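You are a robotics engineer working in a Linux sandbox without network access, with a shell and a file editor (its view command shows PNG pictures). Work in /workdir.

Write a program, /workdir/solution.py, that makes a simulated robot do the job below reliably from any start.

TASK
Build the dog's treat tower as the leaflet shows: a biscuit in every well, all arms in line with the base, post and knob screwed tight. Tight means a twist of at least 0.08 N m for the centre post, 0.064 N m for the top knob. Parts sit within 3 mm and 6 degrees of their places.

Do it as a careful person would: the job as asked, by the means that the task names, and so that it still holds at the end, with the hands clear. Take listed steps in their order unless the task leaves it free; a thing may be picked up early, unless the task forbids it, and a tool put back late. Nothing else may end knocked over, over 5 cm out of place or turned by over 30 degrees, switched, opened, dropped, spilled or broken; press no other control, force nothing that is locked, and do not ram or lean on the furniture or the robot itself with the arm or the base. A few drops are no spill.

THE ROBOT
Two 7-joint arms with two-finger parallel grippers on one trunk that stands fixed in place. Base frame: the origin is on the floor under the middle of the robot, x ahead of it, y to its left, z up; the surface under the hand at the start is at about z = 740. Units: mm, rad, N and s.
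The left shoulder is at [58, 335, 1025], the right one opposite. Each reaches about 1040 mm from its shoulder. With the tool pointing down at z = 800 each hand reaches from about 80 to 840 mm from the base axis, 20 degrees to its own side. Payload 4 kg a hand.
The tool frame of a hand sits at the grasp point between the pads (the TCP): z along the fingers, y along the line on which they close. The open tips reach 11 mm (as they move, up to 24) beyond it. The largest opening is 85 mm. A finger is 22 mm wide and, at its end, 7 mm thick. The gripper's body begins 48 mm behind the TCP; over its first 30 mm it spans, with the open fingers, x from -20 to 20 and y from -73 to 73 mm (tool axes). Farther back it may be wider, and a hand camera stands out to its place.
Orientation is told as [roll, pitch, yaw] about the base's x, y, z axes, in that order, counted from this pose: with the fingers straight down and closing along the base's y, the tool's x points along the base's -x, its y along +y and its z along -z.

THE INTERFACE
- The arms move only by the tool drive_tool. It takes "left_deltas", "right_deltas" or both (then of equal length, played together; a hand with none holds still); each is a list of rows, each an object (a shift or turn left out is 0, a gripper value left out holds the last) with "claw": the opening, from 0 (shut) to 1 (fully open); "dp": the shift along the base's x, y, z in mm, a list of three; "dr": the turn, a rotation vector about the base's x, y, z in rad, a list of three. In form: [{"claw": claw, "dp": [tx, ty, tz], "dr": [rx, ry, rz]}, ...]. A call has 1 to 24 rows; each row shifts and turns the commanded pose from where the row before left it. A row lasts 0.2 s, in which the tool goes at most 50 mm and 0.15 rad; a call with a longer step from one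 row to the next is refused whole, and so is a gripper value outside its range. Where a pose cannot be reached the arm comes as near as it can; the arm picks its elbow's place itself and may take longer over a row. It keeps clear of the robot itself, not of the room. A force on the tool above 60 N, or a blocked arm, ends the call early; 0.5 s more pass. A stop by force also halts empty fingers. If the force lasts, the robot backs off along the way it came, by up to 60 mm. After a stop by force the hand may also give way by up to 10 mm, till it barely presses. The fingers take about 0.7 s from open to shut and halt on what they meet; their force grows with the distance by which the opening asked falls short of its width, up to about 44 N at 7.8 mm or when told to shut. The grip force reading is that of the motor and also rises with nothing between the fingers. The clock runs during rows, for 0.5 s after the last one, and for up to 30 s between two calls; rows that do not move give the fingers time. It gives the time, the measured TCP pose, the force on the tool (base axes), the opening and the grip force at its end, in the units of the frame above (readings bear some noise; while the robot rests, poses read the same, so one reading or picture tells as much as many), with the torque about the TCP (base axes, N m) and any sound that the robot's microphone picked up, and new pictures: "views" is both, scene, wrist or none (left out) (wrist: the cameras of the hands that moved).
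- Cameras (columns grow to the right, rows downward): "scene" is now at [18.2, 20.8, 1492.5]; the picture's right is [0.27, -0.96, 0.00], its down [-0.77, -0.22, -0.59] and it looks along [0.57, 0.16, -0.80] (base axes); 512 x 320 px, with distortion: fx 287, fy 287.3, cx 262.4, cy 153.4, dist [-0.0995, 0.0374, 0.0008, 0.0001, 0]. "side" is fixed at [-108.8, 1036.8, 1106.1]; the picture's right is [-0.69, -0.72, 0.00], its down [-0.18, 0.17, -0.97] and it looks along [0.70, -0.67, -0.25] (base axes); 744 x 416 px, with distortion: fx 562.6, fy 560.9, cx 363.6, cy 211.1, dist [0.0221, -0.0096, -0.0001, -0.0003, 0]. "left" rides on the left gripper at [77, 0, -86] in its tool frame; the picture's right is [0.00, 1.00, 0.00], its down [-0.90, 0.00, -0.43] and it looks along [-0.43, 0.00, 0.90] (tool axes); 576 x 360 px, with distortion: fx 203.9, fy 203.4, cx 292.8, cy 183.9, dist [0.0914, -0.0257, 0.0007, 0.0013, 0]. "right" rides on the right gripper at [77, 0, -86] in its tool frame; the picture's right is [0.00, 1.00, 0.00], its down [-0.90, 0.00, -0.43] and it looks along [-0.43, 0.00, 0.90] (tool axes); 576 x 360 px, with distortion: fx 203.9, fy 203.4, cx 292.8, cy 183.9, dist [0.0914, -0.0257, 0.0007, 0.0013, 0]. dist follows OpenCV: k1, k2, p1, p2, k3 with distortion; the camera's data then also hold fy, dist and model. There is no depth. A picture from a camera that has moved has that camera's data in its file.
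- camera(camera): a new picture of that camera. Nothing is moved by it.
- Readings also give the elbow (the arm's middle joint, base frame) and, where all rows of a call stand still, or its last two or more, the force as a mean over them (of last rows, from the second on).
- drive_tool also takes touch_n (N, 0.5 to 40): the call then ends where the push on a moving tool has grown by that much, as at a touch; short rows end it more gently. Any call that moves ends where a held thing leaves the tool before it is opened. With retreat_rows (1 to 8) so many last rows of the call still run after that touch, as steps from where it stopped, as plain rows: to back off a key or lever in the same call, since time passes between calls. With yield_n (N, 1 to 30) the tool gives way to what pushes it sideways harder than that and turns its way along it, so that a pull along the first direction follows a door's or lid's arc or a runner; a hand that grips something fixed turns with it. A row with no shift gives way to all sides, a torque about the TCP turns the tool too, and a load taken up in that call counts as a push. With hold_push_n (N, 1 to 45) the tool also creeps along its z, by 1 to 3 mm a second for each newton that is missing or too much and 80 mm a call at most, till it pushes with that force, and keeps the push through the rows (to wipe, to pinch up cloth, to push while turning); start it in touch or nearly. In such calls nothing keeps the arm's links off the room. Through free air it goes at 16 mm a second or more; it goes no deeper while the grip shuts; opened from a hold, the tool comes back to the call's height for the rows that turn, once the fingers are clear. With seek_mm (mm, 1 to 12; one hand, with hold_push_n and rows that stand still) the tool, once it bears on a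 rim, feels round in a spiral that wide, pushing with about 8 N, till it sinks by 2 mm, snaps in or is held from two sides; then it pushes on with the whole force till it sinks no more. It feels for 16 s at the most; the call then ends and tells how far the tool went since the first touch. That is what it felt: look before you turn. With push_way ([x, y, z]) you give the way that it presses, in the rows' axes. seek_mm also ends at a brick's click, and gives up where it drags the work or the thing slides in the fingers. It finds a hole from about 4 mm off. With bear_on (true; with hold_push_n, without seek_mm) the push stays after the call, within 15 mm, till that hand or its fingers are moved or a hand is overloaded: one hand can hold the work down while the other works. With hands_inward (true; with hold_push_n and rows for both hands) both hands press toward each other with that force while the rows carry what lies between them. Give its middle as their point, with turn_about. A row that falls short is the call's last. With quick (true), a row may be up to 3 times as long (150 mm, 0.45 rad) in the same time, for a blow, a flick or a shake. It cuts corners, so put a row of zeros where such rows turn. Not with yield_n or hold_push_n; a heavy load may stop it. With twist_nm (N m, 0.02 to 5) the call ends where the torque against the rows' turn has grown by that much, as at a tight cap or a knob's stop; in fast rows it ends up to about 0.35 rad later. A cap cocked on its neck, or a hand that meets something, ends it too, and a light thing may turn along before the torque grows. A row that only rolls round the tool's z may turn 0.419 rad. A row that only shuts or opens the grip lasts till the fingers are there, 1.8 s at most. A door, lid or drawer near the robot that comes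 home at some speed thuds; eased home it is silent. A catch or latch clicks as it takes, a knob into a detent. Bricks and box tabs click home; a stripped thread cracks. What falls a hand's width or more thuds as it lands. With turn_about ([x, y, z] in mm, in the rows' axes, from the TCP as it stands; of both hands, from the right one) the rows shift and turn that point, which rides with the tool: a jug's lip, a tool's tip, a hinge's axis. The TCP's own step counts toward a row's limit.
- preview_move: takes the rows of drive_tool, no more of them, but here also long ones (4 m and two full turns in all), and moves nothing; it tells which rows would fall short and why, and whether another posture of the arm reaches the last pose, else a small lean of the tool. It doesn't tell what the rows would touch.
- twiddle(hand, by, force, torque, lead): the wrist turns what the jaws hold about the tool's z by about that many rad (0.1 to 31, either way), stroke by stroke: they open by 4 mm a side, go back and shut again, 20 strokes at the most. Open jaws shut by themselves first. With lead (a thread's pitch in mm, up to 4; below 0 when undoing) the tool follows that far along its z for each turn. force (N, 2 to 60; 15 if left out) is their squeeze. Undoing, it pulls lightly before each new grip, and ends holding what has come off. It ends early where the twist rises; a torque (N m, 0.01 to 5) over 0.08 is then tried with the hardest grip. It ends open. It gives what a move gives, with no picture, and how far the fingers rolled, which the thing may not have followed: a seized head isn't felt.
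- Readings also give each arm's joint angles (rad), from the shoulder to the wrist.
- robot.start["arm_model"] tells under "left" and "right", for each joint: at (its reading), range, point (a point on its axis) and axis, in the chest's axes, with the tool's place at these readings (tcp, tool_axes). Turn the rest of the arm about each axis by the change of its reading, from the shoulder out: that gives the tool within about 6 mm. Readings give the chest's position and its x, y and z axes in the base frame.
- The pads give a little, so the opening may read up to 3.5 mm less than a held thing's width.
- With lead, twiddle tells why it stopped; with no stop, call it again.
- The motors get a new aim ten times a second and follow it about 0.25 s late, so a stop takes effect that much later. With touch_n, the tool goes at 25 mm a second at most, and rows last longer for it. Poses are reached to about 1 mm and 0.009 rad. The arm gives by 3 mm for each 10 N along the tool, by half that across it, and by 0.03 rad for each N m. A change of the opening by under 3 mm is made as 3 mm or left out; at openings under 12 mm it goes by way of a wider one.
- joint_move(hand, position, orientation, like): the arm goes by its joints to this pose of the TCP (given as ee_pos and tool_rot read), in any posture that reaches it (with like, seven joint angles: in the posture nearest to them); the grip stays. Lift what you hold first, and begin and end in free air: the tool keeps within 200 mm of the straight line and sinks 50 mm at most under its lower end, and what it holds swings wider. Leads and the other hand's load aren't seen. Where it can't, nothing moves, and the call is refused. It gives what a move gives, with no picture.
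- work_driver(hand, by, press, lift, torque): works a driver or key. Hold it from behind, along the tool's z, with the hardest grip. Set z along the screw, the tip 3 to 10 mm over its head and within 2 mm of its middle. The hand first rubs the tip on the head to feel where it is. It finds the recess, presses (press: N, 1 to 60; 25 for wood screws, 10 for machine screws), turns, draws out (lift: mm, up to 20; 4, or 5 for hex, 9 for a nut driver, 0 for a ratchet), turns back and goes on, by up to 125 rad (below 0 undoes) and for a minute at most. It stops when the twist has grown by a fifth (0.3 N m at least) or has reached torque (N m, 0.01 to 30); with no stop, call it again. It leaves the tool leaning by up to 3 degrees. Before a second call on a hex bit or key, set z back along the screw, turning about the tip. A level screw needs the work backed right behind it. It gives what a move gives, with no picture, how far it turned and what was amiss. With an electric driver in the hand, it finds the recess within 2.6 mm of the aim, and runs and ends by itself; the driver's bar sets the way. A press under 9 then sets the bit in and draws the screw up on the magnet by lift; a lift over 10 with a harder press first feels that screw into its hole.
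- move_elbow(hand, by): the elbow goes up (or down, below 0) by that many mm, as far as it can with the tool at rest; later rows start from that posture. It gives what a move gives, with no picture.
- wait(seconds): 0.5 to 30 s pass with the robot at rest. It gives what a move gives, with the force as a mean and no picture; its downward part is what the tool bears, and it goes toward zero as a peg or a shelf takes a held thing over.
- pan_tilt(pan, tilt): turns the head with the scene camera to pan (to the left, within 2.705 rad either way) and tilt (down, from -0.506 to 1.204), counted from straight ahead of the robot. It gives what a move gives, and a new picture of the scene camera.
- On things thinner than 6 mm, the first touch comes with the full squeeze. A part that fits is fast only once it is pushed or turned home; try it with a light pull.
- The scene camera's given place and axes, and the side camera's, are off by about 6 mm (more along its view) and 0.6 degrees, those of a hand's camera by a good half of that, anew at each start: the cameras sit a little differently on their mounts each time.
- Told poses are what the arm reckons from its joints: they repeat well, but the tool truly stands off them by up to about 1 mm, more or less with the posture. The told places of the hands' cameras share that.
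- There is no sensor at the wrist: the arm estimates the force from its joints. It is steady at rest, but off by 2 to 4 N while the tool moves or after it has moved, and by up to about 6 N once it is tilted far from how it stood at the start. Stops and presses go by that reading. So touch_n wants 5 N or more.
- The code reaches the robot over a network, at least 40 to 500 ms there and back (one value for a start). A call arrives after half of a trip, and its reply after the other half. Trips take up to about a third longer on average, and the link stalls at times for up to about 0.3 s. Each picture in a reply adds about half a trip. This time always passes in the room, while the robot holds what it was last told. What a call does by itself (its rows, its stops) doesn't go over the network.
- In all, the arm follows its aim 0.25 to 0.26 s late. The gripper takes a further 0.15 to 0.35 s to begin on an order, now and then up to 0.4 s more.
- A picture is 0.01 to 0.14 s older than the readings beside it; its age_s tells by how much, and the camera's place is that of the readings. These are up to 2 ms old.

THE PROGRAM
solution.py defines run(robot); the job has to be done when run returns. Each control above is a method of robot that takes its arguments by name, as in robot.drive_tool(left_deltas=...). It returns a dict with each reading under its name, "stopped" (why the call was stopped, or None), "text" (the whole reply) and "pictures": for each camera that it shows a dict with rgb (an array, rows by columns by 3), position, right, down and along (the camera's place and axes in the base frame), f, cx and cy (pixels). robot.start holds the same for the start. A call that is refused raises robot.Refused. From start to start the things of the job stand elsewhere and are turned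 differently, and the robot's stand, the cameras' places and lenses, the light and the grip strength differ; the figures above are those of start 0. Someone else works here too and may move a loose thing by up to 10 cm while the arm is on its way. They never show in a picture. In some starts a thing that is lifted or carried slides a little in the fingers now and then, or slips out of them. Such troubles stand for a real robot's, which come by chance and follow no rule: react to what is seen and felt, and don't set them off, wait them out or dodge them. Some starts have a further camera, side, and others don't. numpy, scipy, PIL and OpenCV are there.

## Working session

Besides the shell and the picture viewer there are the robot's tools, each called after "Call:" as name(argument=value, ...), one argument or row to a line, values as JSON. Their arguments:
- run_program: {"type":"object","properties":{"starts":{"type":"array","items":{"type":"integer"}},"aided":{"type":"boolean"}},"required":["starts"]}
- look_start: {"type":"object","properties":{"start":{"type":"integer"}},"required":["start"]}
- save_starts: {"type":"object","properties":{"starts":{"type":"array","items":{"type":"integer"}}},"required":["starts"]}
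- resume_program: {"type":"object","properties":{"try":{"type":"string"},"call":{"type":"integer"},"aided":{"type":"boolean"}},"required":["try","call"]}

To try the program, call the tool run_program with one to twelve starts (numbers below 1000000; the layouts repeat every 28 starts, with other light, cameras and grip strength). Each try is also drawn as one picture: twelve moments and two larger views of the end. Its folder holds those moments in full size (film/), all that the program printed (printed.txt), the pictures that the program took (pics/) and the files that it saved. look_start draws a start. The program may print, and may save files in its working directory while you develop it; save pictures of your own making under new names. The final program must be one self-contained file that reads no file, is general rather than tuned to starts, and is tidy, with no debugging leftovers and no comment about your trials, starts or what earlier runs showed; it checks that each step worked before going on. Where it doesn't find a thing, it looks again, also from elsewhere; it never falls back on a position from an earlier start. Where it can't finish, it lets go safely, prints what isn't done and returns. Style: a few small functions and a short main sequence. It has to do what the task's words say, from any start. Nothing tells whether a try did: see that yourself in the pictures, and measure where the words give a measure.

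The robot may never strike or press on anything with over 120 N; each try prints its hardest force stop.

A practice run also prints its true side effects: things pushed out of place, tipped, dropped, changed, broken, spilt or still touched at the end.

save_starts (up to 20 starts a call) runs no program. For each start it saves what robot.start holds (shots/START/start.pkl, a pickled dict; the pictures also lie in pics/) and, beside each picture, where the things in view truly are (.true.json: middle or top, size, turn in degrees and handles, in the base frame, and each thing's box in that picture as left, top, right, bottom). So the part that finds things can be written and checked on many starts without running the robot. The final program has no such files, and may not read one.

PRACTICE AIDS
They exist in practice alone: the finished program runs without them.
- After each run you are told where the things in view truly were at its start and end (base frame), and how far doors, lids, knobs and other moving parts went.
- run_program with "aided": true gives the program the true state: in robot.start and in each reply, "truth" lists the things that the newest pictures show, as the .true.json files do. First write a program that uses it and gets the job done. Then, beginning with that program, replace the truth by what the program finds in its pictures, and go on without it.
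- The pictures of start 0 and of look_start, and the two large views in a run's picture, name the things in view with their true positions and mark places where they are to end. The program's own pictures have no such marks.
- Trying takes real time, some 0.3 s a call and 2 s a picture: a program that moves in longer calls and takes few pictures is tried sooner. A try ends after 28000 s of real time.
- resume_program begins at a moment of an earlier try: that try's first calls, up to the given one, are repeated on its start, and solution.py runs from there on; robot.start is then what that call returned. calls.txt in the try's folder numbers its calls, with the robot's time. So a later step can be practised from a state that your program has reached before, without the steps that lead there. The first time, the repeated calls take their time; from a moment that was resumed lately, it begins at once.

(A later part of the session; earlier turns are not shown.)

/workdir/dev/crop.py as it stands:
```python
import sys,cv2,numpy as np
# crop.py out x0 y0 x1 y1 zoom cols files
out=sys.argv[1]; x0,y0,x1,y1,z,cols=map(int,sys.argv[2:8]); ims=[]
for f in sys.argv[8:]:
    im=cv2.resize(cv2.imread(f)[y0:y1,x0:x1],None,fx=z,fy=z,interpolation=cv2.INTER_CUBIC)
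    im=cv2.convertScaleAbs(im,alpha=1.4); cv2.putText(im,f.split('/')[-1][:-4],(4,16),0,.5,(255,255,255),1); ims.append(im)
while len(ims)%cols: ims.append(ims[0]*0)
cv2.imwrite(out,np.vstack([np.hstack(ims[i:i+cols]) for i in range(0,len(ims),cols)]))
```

```bash
cd /workdir; for s in 0 12 1; do echo == $s; grep -E "calib|sight|over|down|short|LOST|: |stop|slide|ring|rim|feel" runs/019_start$s/printed.txt | grep -v "^\[[0-9 ]*\] \[" | cut -c1-150; done
```

```text
== 0
[17 34] calib [-2.272 -1.023 -0.203 0.   0.   0.001 0.868 0.955 3.634 -0.002 0.001 -0.003 -0.239] 0.98 rms 0.38
[20 37] slide [488. 186. 740.] (array([0., 0., 0.]), 0)
[21 41] ===== measuring the base
[37 68] calib [ 0.78  4.135 -0.064 0.   0.   0.002 -2.688 -1.471 4.019 0.006 -0.002 -0.001 -0.068] 0.97 rms 0.38
[47 82] hover centre post 0.73 [-3.9 -1.6 0. ] T[-2.8, -1.4, 0.0] 0 0.13
[61 100] rim -1.4
[65 105] feel [ 0. -0.8] -2.9 [0.6 0.5 1.9]
[106 199] short 0 0.19 -0.0 [([488.0, 186.0, 813.0], -72.0)]
[113 207] short 1 0.17 -0.2 [([488.0, 186.0, 813.0], -83.0)]
[124 227] hover blue tier 0.97 [-0.2 -0.2 0. ] T[0.4, 0.4, 0.0] -0.1 0 -0.1
[133 241] sight 0.85 17 [-0.2  0.01 0.12] T[0.3, 1.4, 90.0] 0
[136 244] over [1. 1.]
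[137 249] down -0.7 [-0.9 -1.  0.9]
[151 265] hover yellow tier 0.97 [-0.7 -0.5 0. ] T[0.2, 1.7, 0.0] 0.0 0 -0.41
[160 278] sight 1.0 22 [ 1.48 -0.88 0.11] T[0.3, 2.1, 90.0] 0
[163 281] over [ 2. -1.1]
[164 285] down -0.8 [-1.4 -0.5 5.6]
[178 300] hover red tier 0.96 [-0.6 -0.  0. ] T[-0.6, 1.6, 0.0] -0.3 0 -0.49
[187 312] sight 0.75 15 [ 0.08 -0.42 0.08] T[0.4, 2.0, 90.0] 0
[190 315] over [0.8 0.6]
[191 317] down 38.9 [-3.3 0.8 2.1]
[194 319] sight 0.65 13 [ 0.07 -0.44 0.1 ] T[0.3, 1.9, 90.0] 0
[195 320] over [ 1.4 -0.5]
[196 322] down 39.1 [-2.7 0.5 0.9]
[199 324] sight 0.9 18 [ 0.19 -0.42 0.14] T[0.5, 2.0, 90.0] 0
[202 328] over [1.5 0.1]
[203 330] down -1.3 [-3.5 -2.8 2.9]
[209 339] ===== putting on the green cover
[214 347] grasp green cover [681. 33. 740.] [-0.79 -2.06 0.35 56.99]
[218 353] hover green cover 0.96 [ 0.1 -0.6 0. ] T[0.7, 0.1, 0.0] 0.1 0 -0.01
[225 363] load green cover 0.93 [-0.09 0.05 -1.15 0.  -0.  -0.  0.18] T[0.5, 0.6, -0.0] -0.4 0
[227 365] load green cover 0.93 [ 0.07 -0.  0.03 0.  0.  0.  0.08] T[1.0, -0.5, -0.4] 0.1 0
[227 365] sight 1.0 24 [-0.3 -0.44 0.26] T[0.8, -0.4, 90.0] 0
[228 367] over [-0.2 -0.6]
[229 369] down -0.3 [ 0.3 -1.1 4.3]
[234 375] seen green cover 0.88 [0.2 0.2] -0.1 T[0.3, 0.7, 0.0] -0.3 0
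[234 375] ===== putting on the spacer ring
[239 382] grasp spacer ring [ 534. -236. 740.] [-0.6 -2.94 0.6 30.52]
[243 387] hover spacer ring 1.0 [-0.2 0.2 0. ] T[1.1, 0.6, 0.0] 0 0.48
[250 399] load spacer ring 0.96 [ 0.01 -0.01 0.4  0.  -0.  0.  0.26] T[0.5, 0.7, 1.0] 0
[252 401] load spacer ring 0.93 [-0.05 -0.02 0.29 0.  -0.  0.  0.19] T[0.9, 0.4, 0.9] 0
[252 401] sight 0.75 15 [-0.71 -1.52 0.03] T[0.5, -0.1, 90.0] 0
[253 402] over [-1.2 -1.7]
[254 404] down 1.2 [-0.2 -1.7 5.8]
[259 410] seen spacer ring 0.86 [-0.2 0.1] 0.0 T[0.4, 0.8, 0.0] 0
[268 420] hover top knob 0.9 [ 1.1 -1.3 0. ]  0.01
[280 439] rim -0.2
[285 444] feel [-0.8 -0.2] -3.4 [ 0.8 -0.2 1.9]
[343 575] short 0 -0.01 0.0 []
[348 582] short 1 0.01 -0.0 []
[355 592] short 2 -0.01 -0.0 []
[360 599] short 3 -0.03 0.0 []
[365 606] short 4 0.24 -0.08 []
== 12
[17 34] calib [ 1.74  2.743 0.75  0.   0.   0.005 2.302 0.054 10.011 -0.007 0.004 -0.005 -0.18 ] 0.97 rms 0.41
[19 39] ===== measuring the base
[34 65] calib [-2.04  0.211 -0.361 0.   0.  -0.01  0.637 0.314 4.172 0.001 0.001 0.011 -0.218] 0.97 rms 0.39
[44 79] hover centre post 0.81 [-0.6 -0.1 0. ] T[-0.1, -0.9, 0.0] 0 -0.01
[57 97] rim -0.1
[61 101] feel [-0.2 0.4] -2.7 [ 0.1 -0.2 1.3]
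[108 198] short 0 0.23 -0.01 [([553.0, 15.0, 813.0], -45.0)]
[115 207] short 1 0.23 -0.3 [([555.0, 14.0, 813.0], -62.0)]
[126 220] hover blue tier 0.96 [-0.4 -0.5 0. ] T[0.9, 0.7, 0.0] 0.3 0 0.33
[137 235] sight 0.9 18 [-0.86 -0.73 0.1 ] T[-0.3, 0.2, 90.0] 0
[139 237] over [-0.5 -1.3]
[140 242] down 1.6 [0.5 1.5 1.8]
[154 260] hover yellow tier 0.98 [ 0.4 -0.5 0. ] T[0.2, 0.2, 0.0] -0.2 0 0.25
[160 269] stop stopped in row 3 (left hand): the held thing left the tool; the commanded pose is now the  [457.8 302.4 920. ] [-1.4 -1.2 0.2] 39.2
[160 269] LOST [458. 302. 920.] stopped in row 3 (left hand): the held thing left the tool; the commanded pose is now the measured one 
putting on the yellow tier: the yellow tier has left the fingers
[171 284] hover yellow tier 0.02 [-2. -6.8 0. ] T[-79.8, 22.3, 0.0] -0.6 0 -0.03
putting on the yellow tier: the yellow tier is not where it was
[183 302] hover yellow tier 0.96 [-0. -0.1 0. ] T[0.2, 0.3, 0.0] -0.1 0 0.3
[192 316] sight 1.0 21 [-0.37 0.75 0.14] T[0.0, 0.1, 90.0] 0
[194 319] over [-1.  1.1]
[195 323] down 0.9 [-0.6 1.3 3.7]
[209 342] hover red tier 0.97 [0.1 0.1 0. ] T[0.6, 0.1, 0.0] 0.4 0 0.31
[218 353] sight 0.7 14 [ 0.05 -0.12 0.14] T[-0.1, -0.0, 90.0] 0
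[220 356] over [ 0.1 -0.4]
[221 359] down 0.8 [-2.1 1.5 4.7]
[227 369] ===== putting on the green cover
[232 375] grasp green cover [ 765. -249. 740.] [-0.84 -2.9  0.35 99. ]
[236 380] hover green cover 0.97 [ 0.1 -0.3 0. ] T[0.5, -0.7, 0.0] -0.3 0 -0.35
[244 392] load green cover 0.97 [ 0.27 0.06 -1.03 0.  0.  -0.  0.07] T[0.8, -0.8, 0.8] 0.4 1
[246 395] load green cover 0.95 [ 0.04 -0.01 0.03 0.  0.  -0.  0.05] T[1.3, -1.1, 0.1] -0.1 0
[246 395] sight 1.0 23 [-0.18 -0.  0.16] T[0.6, -0.3, 90.0] 0
[247 397] over [-0.3 -0.1]
[248 399] down -0.4 [-2.3 -1.  5. ]
[253 405] seen green cover 0.96 [0.3 0.1] 0.1 T[0.7, -0.7, 0.0] -0.3 0
[253 405] ===== putting on the spacer ring
[260 414] grasp spacer ring [ 897. -294. 740.] [-0.6 -3.09 0.6 22.04]
[264 419] hover spacer ring 1.0 [-1.5 0.5 0. ] T[-0.0, -0.7, 0.0] 0 -0.2
[272 431] load spacer ring 1.0 [ 0.14 -0.02 -0.79 0.  0.  0.  -0.53] T[1.0, -0.4, 4.0] 0
[274 433] load spacer ring 0.98 [ 0.03 0.01 -0.61 0.  0.  0.  -0.42] T[0.5, -0.7, 3.5] 1
[274 433] sight 1.0 23 [-0.9  0.37 0.06] T[0.5, -0.4, 90.0] 0
[275 434] over [-1.3 0.5]
[276 436] down 3.4 [-2.1 -1.3 7.5]
[282 443] seen spacer ring 0.89 [-0.1 -0. ] 0.0 T[1.3, -0.3, 0.0] 0
[291 454] hover top knob 0.78 [ 0.9 -0.4 0. ]  -0.12
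[303 474] rim -0.7
[306 477] feel [-0.1 -0.2] -3.5 [-1.4 -0.9 2.6]
[368 606] short 0 -0.04 0.0 []
[375 616] short 1 0.09 -0.0 []
[381 624] short 2 0.0 0.0 []
[386 632] short 3 0.02 -0.0 []
[391 639] short 4 0.44 -0.13 []
== 1
[17 38] calib [-3.558 0.642 0.907 0.   0.   0.01  0.692 0.494 0.957 -0.004 0.007 -0.005 -0.111] 0.92 rms 0.49
[20 43] slide [698. -43. 740.] (array([-100.,  40.,  0.]), 0)
[24 50] hover base 0.97 [-1.  0.4 0. ] T[-0.8, 0.1, 0.0] 0.6 0 0.37
[32 69] ===== measuring the base
[47 100] calib [ 1.998 -2.829 -0.424 0.   0.   0.002 3.006 0.018 -1.302 -0.   0.002 -0.002 -0.223] 0.98 rms 0.37
[57 117] hover centre post 0.85 [-0.6 0.2 0. ] T[-0.1, 1.0, 0.0] 0 0.13
[72 141] rim 2.6
[77 148] feel [-0.4 -1. ] -3.1 [-0.4 -1.7 5.1]
[120 253] short 0 0.31 -0.03 [([602.0, -4.0, 813.0], -61.0)]
[127 264] short 1 0.25 -0.14 [([603.0, -5.0, 813.0], -70.0)]
[138 285] hover blue tier 0.97 [-0.7 -0.2 0. ] T[-0.9, -0.5, 0.0] 0.5 0 0.61
[149 303] sight 0.65 13 [-0.15 -0.06 0.1 ] T[-0.0, -0.3, 90.0] 0
[150 305] over [-0.2 0.1]
[151 307] down 79.8 [ 3.4 -0.3 0.8]
[154 309] sight 0.7 14 [-0.06 0.28 0.2 ] T[0.1, 0.0, 90.0] 0
[155 311] over [1.5 0. ]
[156 313] down 80.6 [2.2 1. 1.6]
[159 316] sight 0.7 14 [-0.02 0.06 0.12] T[0.1, -0.2, 90.0] 0
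[161 319] over [1.1 1. ]
[162 324] down 0.7 [ 0. -1.2 2.4]
[176 345] hover yellow tier 0.97 [-0.6 0.  0. ] T[-0.7, -0.6, 0.0] 0.0 0 0.57
[185 361] sight 0.95 19 [-0.31 0.22 0.35] T[-0.7, -0.9, 90.0] 0
[187 365] over [0.2 0.1]
[188 369] down 0.1 [ 2.3 -0.9 4.1]
[202 390] hover red tier 0.96 [-0.5 0.3 0. ] T[-0.7, -0.2, 0.0] -0.1 0 0.64
[211 404] sight 0.9 18 [-0.84 0.78 0.18] T[-1.1, -0.8, 90.0] 0
[212 407] over [-1.  0.5]
[213 409] down 41.6 [ 3.3 -0.8 -0.1]
[216 412] sight 0.75 15 [-0.69 0.61 0.04] T[-0.9, -1.0, 90.0] 0
[219 416] over [0.8 0.6]
[220 418] down 42.0 [-0.1 -0.2 1.1]
[223 421] sight 0.8 16 [-0.67 0.58 0.17] T[-0.9, -1.0, 90.0] 0
[226 425] over [0.1 2.3]
[227 428] down 1.9 [ 0.9 -4.3 3.6]
[233 440] ===== putting on the green cover
[238 448] grasp green cover [ 776. -259. 740.] [-0.76 -2.18 0.35 28.89]
[242 456] hover green cover 0.97 [-0.5 0.3 0. ] T[0.1, 0.7, 0.0] 0.1 0 -0.34
[249 468] load green cover 0.95 [-0.83 0.21 -1.36 0.  0.  0.  -0.05] T[0.3, 0.0, -0.1] -0.1 0
[251 471] load green cover 0.94 [ 0.09 -0.02 0.1  0.  0.  0.  -0.11] T[-0.3, 0.5, -0.7] 0.4 0
[251 471] sight 1.0 20 [0.21 0.03 0.13] T[-0.2, 0.1, 90.0] 0
[252 473] over [ 0.2 -0.1]
[253 476] down -0.3 [-1.1 -0.6 3.8]
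[258 483] seen green cover 0.95 [-0.3 0.4] -0.6 T[0.2, 0.0, 0.0] 0.4 0
[258 483] ===== putting on the spacer ring
[263 491] grasp spacer ring [ 696. -464. 740.] [-0.6 -3.34 0.6 27.88]
[267 497] hover spacer ring 1.0 [-0.7 -0.2 0. ] T[-0.1, -0.1, 0.0] 0 0.25
[274 510] load spacer ring 1.0 [ 0.24 0.08 0.14 0.  -0.  0.  0.1 ] T[0.3, 0.3, 1.1] 0
[276 513] load spacer ring 1.0 [-0.03 -0.03 0.1  0.  -0.  0.  0.07] T[0.4, 0.2, 0.6] 0
[276 513] sight 0.75 15 [-0.03 -0.64 0.05] T[-0.4, -0.2, 90.0] 0
[279 517] over [-1.1 0. ]
[280 519] down 9.8 [-0.5 -0.3 -2.4]
[283 522] load spacer ring 1.0 [-0.06 -0.  0.12 0.  -0.  0.  0.09] T[0.1, 0.6, 1.7] 2
[283 522] sight 0.7 14 [ 0.04 -0.12 0.04] T[-0.3, 0.3, 90.0] 0
[284 524] over [ 1.6 -0.4]
[285 526] down 9.2 [-1.2 0.6 -2.4]
[288 528] load spacer ring 0.98 [ 1.86 0.08 -0.44 0.  0.  0.  -0.35] T[0.6, 0.2, 5.3] 6
[288 528] sight 0.65 13 [-0.09 -0.39 0.08] T[-0.5, 0.0, 90.0] 0
[290 532] over [0.8 1.2]
[291 534] down 10.0 [ 0.  0.3 -1.9]
[294 536] load spacer ring 0.98 [ 0.01 -0.02 -0.39 0.  0.  0.  -0.29] T[0.4, 0.4, 6.1] 8
[294 536] sight 0.7 14 [-0.11 -0.31 0.13] T[-0.5, 0.1, 90.0] 0
[297 540] over [-0.5 0.8]
[298 543] down 4.3 [ 0.6 0.7 -2.4]
[301 546] load spacer ring 0.98 [ 0.09 0.01 -0.32 0.  0.  0.  -0.24] T[0.0, 0.6, 2.7] 0
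[301 546] sight 0.8 16 [-0.08 -0.28 0.05] T[-0.5, 0.1, 90.0] 0
[304 551] over [-2. -0.4]
[305 554] down 2.5 [ 1.7 1. -0.8]
[310 560] seen spacer ring 0.95 [-0.1 0.5] 0.0 T[0.6, 0.3, 0.0] 0
[319 573] hover top knob 0.97 [1.2 0.2 0. ]  -0.12
[332 596] rim -1.2
[337 604] feel [ 0.1 -0.2] -3.4 [0.3 0.4 0.6]
[398 751] short 0 -0.02 0.0 []
[404 761] short 1 0.0 -0.0 []
[411 774] short 2 -0.13 0.0 []
[416 782] short 3 0.01 0.0 []
[423 793] short 4 0.49 -0.09 []
```

```bash
cd /workdir; grep -n -B3 -A8 "^14[5-9] \|^15[0-1] " runs/019_start1/calls.txt | head -20; ls runs/019_start1/pics | grep png | tr '\n' ' '; sed -n '/putting on the blue/,/putting on the yellow/p' runs/019_start1/printed.txt | cut -c1-150;  sed -n '/putting on the red/,/putting on the green/p' runs/019_start0/printed.txt | cut -c1-150
```

```text
142-142 291.7 s drive_tool
143-143 294.0 s drive_tool
144-144 295.5 s drive_tool
145:145 297.1 s drive_tool
146:146 300.4 s drive_tool
147:147 300.9 s camera
148:148 302.7 s drive_tool
149:149 303.1 s camera
150:150 304.8 s drive_tool
151:151 306.7 s drive_tool
152-152 308.1 s drive_tool
153-153 309.4 s drive_tool
154-154 309.8 s camera
155-155 311.4 s drive_tool
156-156 313.4 s drive_tool
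157-157 314.8 s drive_tool
158-158 316.1 s drive_tool
159-159 316.6 s camera
000_left.png 000_right.png 000_scene.png 000_side.png 007_left.png 009_left.png 012_left.png 014_left.png 017_left.png 019_left.png 022_left.png 025_left.png 031_left.png 045_right.png 048_right.png 051_right.png 053_right.png 056_right.png 058_right.png 061_right.png 066_right.png 068_right.png 073_right.png 083_right.png 087_right.png 103_right.png 108_right.png 149_right.png 156_right.png 162_left.png 164_left.png 169_left.png 179_left.png 181_left.png 186_left.png 191_left.png 200_left.png 204_left.png 206_left.png 210_left.png 218_left.png 220_left.png 229_left.png 232_left.png 234_left.png 238_left.png 246_left.png 248_left.png 254_left.png 261_left.png 271_left.png 275_right.png 277_right.png 281_right.png 289_right.png 291_right.png 299_right.png 302_right.png 304_right.png 308_right.png 316_right.png 318_right.png 325_right.png 330_right.png 336_right.png 344_right.png 353_right.png 356_right.png 359_right.png 363_right.png 370_right.png 373_right.png 387_right.png 390_right.png 396_right.png 402_right.png 410_right.png 418_right.png 425_right.png 432_right.png 440_right.png 447_right.png 453_right.png 460_right.png 466_right.png 473_right.png 477_right.png [129 270] ===== putting on the blue tier
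[134 279] grasp blue tier [721. 481. 740.] [-0.84 3.22 0.35 99. ]
[138 285] hover blue tier 0.97 [-0.7 -0.2 0. ] T[-0.9, -0.5, 0.0] 0.5 0 0.61
[143 294] grip 54.1 41.1 [-0.1 0.6 0.7]
[147 300] load blue tier 0.95 [ 2.03 0.2 -6.62 -0.  -0.15 0.  -0.06] T[-1.0, 1.2, 18.1] 0.1 8
[147 300] tower 104 [-0.4 -1.3] 0.004 T[0.0, -0.1, 0.0] -0.0 0
[149 303] load blue tier 0.94 [ 0.08 0.16 -0.02 0.  0.  -0.  0.04] T[-0.6, 0.0, 0.2] 0.0 0
[149 303] sight 0.65 13 [-0.15 -0.06 0.1 ] T[-0.0, -0.3, 90.0] 0
[150 305] over [-0.2 0.1]
[151 307] down 79.8 [ 3.4 -0.3 0.8]
[154 309] load blue tier 0.95 [ 0.  -0.01 0.01 -0.  -0.  0.  0.03] T[-0.9, -0.2, 0.5] 0.8 0
[154 309] sight 0.7 14 [-0.06 0.28 0.2 ] T[0.1, 0.0, 90.0] 0
[155 311] over [1.5 0. ]
[156 313] down 80.6 [2.2 1. 1.6]
[159 316] load blue tier 0.95 [-0.02 -0.01 0.01 0.  0.  0.  0.05] T[-0.4, -0.3, 0.2] 0.1 0
[159 316] sight 0.7 14 [-0.02 0.06 0.12] T[0.1, -0.2, 90.0] 0
[161 319] over [1.1 1. ]
[162 324] down 0.7 [ 0. -1.2 2.4]
[167 331] tower 118 [ 0. -0.2] -0.001 T[0.1, -1.3, 0.0] -0.1 0
[167 331] seen blue tier 0.99 [0.5 0.5] -0.3 T[-0.3, -1.1, 0.0] 0.6 0
[167 331] ===== putting on the yellow tier
[169 291] ===== putting on the red tier
[174 296] grasp red tier [709. 363. 740.] [-0.85 3.21 0.35 90.29]
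[178 300] hover red tier 0.96 [-0.6 -0.  0. ] T[-0.6, 1.6, 0.0] -0.3 0 -0.49
[181 305] grip 54.0 43.5 [-0.1 -0.1 0.3]
[185 310] load red tier 0.96 [ 0.94 -0.12 -5.37 0.  -0.08 0.  -0.24] T[-0.4, 2.4, 8.7] -0.1 5
[185 310] tower 125 [-0.2 0. ] 0.015 T[0.3, 2.1, 0.0] 0.7 0
[187 312] load red tier 0.96 [ 0.03 0.06 -0.24 -0.  0.  -0.  0.11] T[-0.2, 0.9, -1.4] -0.3 0
[187 312] sight 0.75 15 [ 0.08 -0.42 0.08] T[0.4, 2.0, 90.0] 0
[190 315] over [0.8 0.6]
[191 317] down 38.9 [-3.3 0.8 2.1]
[194 319] load red tier 0.95 [-0.01 0.  -0.01 -0.  0.  -0.  0.08] T[-0.1, 1.4, -0.4] 0.1 0
[194 319] sight 0.65 13 [ 0.07 -0.44 0.1 ] T[0.3, 1.9, 90.0] 0
[195 320] over [ 1.4 -0.5]
[196 322] down 39.1 [-2.7 0.5 0.9]
[199 324] load red tier 0.96 [0.  0.  0.02 0.  0.  0.  0.1 ] T[0.7, 1.8, -0.8] -0.2 0
[199 324] sight 0.9 18 [ 0.19 -0.42 0.14] T[0.5, 2.0, 90.0] 0
[202 328] over [1.5 0.1]
[203 330] down -1.3 [-3.5 -2.8 2.9]
[208 336] tower 115 [ 0.5 -0.8] -0.011 T[0.8, 1.2, 0.0] 0.1 0
[208 336] seen red tier 0.93 [0.5 0.9] 0.1 T[0.3, 1.4, 0.0] 0.2 0
[209 339] ===== putting on the green cover
```

```bash
cd /workdir; for r in 003 004 005 006 007 008; do echo "== $r"; head -c 1300 runs/${r}_start0/printed.txt; done 2>/dev/null | cut -c1-170 | head -90
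```

```text
== 003
['stopped', 'text', 'clock', 'left_ee_pos', 'left_tool_rot', 'left_wrist_force', 'left_wrist_torque', 'left_grip_width', 'left_grip_force', 'left_joint angles', 'left_elb
[{'name': 'puzzle base', 'centre': [486.0, 168.0, 755.0], 'size': [197.0, 180.0, 30.0], 'yaw': 175.0, 'tilt': 0, 'foot_top_z': [740.0, 770.0]}, {'name': 'blue tier', 'cen
  fine [-0.5 -0.7 -0.6] [0.    0.    0.002]
  fine [ 0.2  0.3 -0.8] [ 0.     0.    -0.007]
  fine [ 0.4 -0.6  0. ] [0.    0.    0.002]
  fine [0.1 0.5 0. ] [0.    0.    0.002]
right t=9.9 p=[672.2, -220.6, 900.2] r=[0.0, 0.0, 0.002] F=[1.0, 0.7, -0.1] T=[-0.25, 0.16, -0.08] w=51.1 g=0.0 q=[-0.042, 0.929, -0.546, 0.977, 0.443, 1.337, 2.726] stop
right t=10.8 p=[672.1, -220.6, 900.1] r=[0.0, 0.0, 0.002] F=[1.0, 0.8, 0.0] T=[-0.28, 0.2, -0.07] w=51.1 g=0.1 q=[-0.042, 0.929, -0.546, 0.977, 0.443, 1.337, 2.726] stop=
right t=11.8 p=[672.2, -220.6, 900.2] r=[0.0, 0.0, 0.002] F=[1.0, 0.8, 0.0] T=[-0.27, 0.21, -0.07] w=51.1 g=0.1 q=[-0.042, 0.929, -0.546, 0.977, 0.443, 1.337, 2.726] stop
right t=12.7 p=[672.2, -220.6, 900.2] r=[0.0, 0.0, 0.002] F=[1.1, 0.8, 0.0] T=[-0.27, 0.19, -0.08] w=51.1 g=0.1 q=[-0.042, 0.929, -0.546, 0.977, 0.443, 1.337, 2.726] stop
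right t=13.6 p=[672.2, -220.6, 900.2] r=[0.0, 0.0, 0.002] F=[1.0, 0.8, 0.0] T=[-0.27, 0.18, -0.08] w=51.1 g=0.1 q=[-0.042, 0.929, -0.546, 0.977, 0.443, 1.337, 2.726] stop
right t=14.5 p=[672.1, -220.6, 900.2] r=[0.0, 0.0, 0.002] F=[1.0, 0.8, 0.0] T=[-0.27, 0.16, -0.1] w=51.1 g=0.1 q=[-0.042, 0.929, -0.546, 0.977, 0.443, 1.337, 2.726] stop=
   T centre post [672.0, -221.0, 795.0] -112.0 0 [744.0, 846.0]
   T p== 005
right t=35.8 p=[487.4, 185.9, 852.8] r=[0.002, 0.002, 0.007] F=[1.4, 0.3, 0.7] T=[0.07, 0.37, -0.03] w=15.7 g=43.8 q=[0.724, 1.096, -0.504, 0.745, 0.452, 1.379, 2.084] st
right t=37.1 p=[487.4, 185.9, 852.8] r=[0.002, 0.002, 0.007] F=[1.1, 0.1, 0.6] T=[0.1, 0.37, -0.03] w=42.5 g=0.0 q=[0.724, 1.096, -0.504, 0.745, 0.452, 1.379, 2.084] stop
   T centre post [488.0, 185.0, 818.0] -103.0 0 [767.0, 869.0]
   T puzzle base [486.0, 168.0, 755.0] 175.0 0 [740.0, 770.0]
right t=103.0 p=[487.2, 185.7, 842.3] r=[0.005, 0.002, -2.445] F=[0.4, 1.0, 0.1] T=[-0.14, 0.13, 0.01] w=24.5 g=0.2 q=[0.853, 1.058, -0.082, 0.775, 0.079, 1.311, -0.216] 
   T centre post [488.0, 185.0, 815.0] 117.0 0 [764.0, 866.0]
   T puzzle base [487.0, 167.0, 755.0] 175.0 0 [740.0, 770.0]
right t=174.8 p=[487.5, 186.0, 841.2] r=[-0.002, 0.009, -0.695] F=[0.5, -0.4, -0.1] T=[0.11, 0.14, -0.07] w=24.5 g=0.1 q=[0.744, 1.094, -0.419, 0.761, 0.37, 1.34, 1.414] 
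   T centre post [487.0, 186.0, 813.0] -113.0 0 [762.0, 864.0]
   T puzzle bas== 006
right t=46.5 p=[486.5, 185.2, 844.2] r=[-0.002, -0.003, 1.278] F=[1.4, 0.0, 3.2] T=[-0.03, 0.21, 0.0] w=15.7 g=44.7 q=[1.169, 1.155, 0.965, 0.812, -0.859, 1.468, -2.393] 
torques -0.02 -0.01 -0.03
   T centre post [487.0, 185.0, 817.0] -30.0 0 [766.0, 868.0]
   T puzzle base [486.0, 167.0, 755.0] 175.0 0 [740.0, 770.0]
right t=70.2 p=[486.9, 185.4, 842.5] r=[-0.002, 0.003, 1.277] F=[-0.3, -3.4, 5.9] T=[-0.12, 0.28, 0.03] w=15.7 g=44.0 q=[0.913, 1.054, 0.103, 0.777, -0.089, 1.318, -2.702
torques -0.08 0.05 0.01
   T centre post [487.0, 185.0, 816.0] 43.0 0 [765.0, 867.0]
   T puzzle base [486.0, 167.0, 755.0] 175.0 0 [740.0, 770.0]
right t=92.5 p=[486.4, 185.6, 841.2] r=[-0.002, 0.005, 1.283] F=[-0.1, -0.8, 0.4] T=[0.03, 0.08, -0.12] w=16.0 g=44.1 q=[1.157, 1.154, 0.918, 0.796, -0.815, 1.461, -2.407
torques -0.14 -0.15 -0.14
   T centre post [487.0, 185.0, 815.0] 117.0 0 [764.0, 866.0]
   T puzzle base [486.0, 167.0, 755.0] 175.0 0 [740.0, 770.0]
right t=115.0 p=[486.7, 185.7, 840.2] r=[-0.004, 0.002, 1.279] F=[-0.4, -2.0, 6.8] T=[-0.28, 0.38, -0.15] w=16.0 g== 007
[ 522.  -149.4  919.7] [-0.002, 0.0, -2.761] [1.063, 0.899, 1.363, 1.553, -0.888, 1.421, 0.745]
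[ 521.9 -149.4  919.8] [-0.002, 0.0, -2.761] [1.063, 0.899, 1.363, 1.555, -0.888, 1.421, 0.745]
[ 521.9 -149.4  919.7] [-0.002, 0.0, -2.761] [1.063, 0.899, 1.363, 1.555, -0.888, 1.421, 0.745]
[ 522.6 -148.6  919.8] [-0.002, 0.0, -2.752] [1.063, 0.899, 1.36, 1.552, -0.887, 1.421, 0.75]
[ 522.5 -148.7  919.9] [-0.002, 0.0, -2.752] [1.063, 0.899, 1.36, 1.552, -0.887, 1.419, 0.75]
[ 523.6 -148.3  919.8] [-0.002, 0.0, -2.752] [1.061, 0.901, 1.358, 1.548, -0.887, 1.421, 0.749]
[ 523.  -147.2  919.9] [-0.002, 0.0, -2.744] [1.063, 0.899, 1.356, 1.548, -0.887, 1.419, 0.754]
[ 524.4 -147.   920.1] [-0.002, 0.0, -2.744] [1.059, 0.899, 1.356, 1.543, -0.887, 1.421, 0.752]
left t=221.4 p=[620.9, 586.5, 764.2] r=[0.0, 0.356, -1.761] F=[2.3, 1.0, -1.1] T=[-0.17, 0.3, 0.26] w=76.3 g=0.1 q7=-1.189 
left t=223.6 p=[621.1, 586.5, 764.6] r=[-0.005, 0.352, -1.763] F=[1.5, 1.0, -0.7] T=[-0.14, -0.01, 0.21] w=54.0 g=43.4 q7=-1.185 
   T blue tier [617.0, 642.0, 750.0] 49.0 0 [740.0, 760.0]
left t=224.8 p=[620.7, 586.9, 788.6] r=[0.002, 0.354, -1.761] F=[2.0, 0.0, -2.7] T=[0.01, 0.18, 0.22] w=54.0 g=43.4 q7=-1.173 
   T blue tier [617.0, 642.0, 775.0] 49.0 0 [764.0, 785.0]
   T blue tier [411.0, 256.0, 885.0] == 008
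left t=457.6 p=[664.1, 358.2, 764.2] r=[-0.004, 0.347, -3.073] F=[0.8, 0.3, -0.1] T=[-0.13, 0.2, 0.23] w=76.9 g=0.1 q7=-0.023 
left t=459.6 p=[664.1, 357.4, 764.6] r=[-0.004, 0.347, -3.068] F=[0.4, -0.1, -0.6] T=[0.05, 0.16, 0.23] w=54.0 g=43.6 q7=-0.028 
   T red tier [716.0, 376.0, 750.0] -26.0 0 [740.0, 760.0]
left t=460.8 p=[663.8, 358.7, 788.7] r=[-0.004, 0.345, -3.068] F=[0.9, 1.4, -1.9] T=[-0.22, 0.14, -0.02] w=54.0 g=43.8 q7=-0.026 
   T red tier [716.0, 376.0, 774.0] -26.0 0 [764.0, 785.0]
   T red tier [412.0, 255.0, 887.0] -65.0 1 [876.0, 898.0]
left t=468.4 p=[450.2, 211.2, 899.7] r=[-0.002, 0.342, 2.532] F=[-0.3, -0.2, -2.4] T=[-0.23, 0.0, 0.09] w=54.0 g=43.6 q7=0.405 
   T red tier [502.0, 192.0, 886.0] -65.0 0 [875.0, 896.0]
left t=470.9 p=[450.4, 211.9, 873.8] r=[-0.004, 0.346, 2.531] F=[-1.3, 0.4, -1.8] T=[0.14, 0.07, 0.39] w=54.0 g=43.7 q7=0.389 stopped in row 4 (left hand): the force on t
   T red tier [502.0, 193.0, 860.0] -65.0 0 [849.0, 870.0]
left t=472.5 p=[450.9, 211.6, 874.3] r=[-0.004, 0.346, 2.531] F=[-0.7, -0.7, -0.8] T=[0.12, 0.02, 0.38] w=70.4 g=0.0 q7=0.389 
   T red tier [502.0, 193.0, 820.0] -66.0 0 [810.0, 830.0]
   T puzzle base [485.0, 168.0, 755.0] 175.0 0 [740.0, 770.0]
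right t=484.4 p=[659.6, -7.4, 765.2] r=[-0.004
```

```bash
cd /workdir/runs/019_start1/pics; python3 ../../../dev/crop.py ../../../v/a.png 268 110 318 190 6 6 181_left.png 186_left.png 191_left.png 220_left.png 248_left.png 254_left.png;  python3 ../../../dev/crop.py ../../../v/b.png 268 130 318 250 6 6 291_right.png 318_right.png 325_right.png 330_right.png 336_right.png 344_right.png; cd /workdir; python3 -c "
import cv2,numpy as np
a=cv2.imread('v/a.png');b=cv2.imread('v/b.png');cv2.imwrite('v/a.png',np.vstack([a,b]))"
```

```text
(no output)
```

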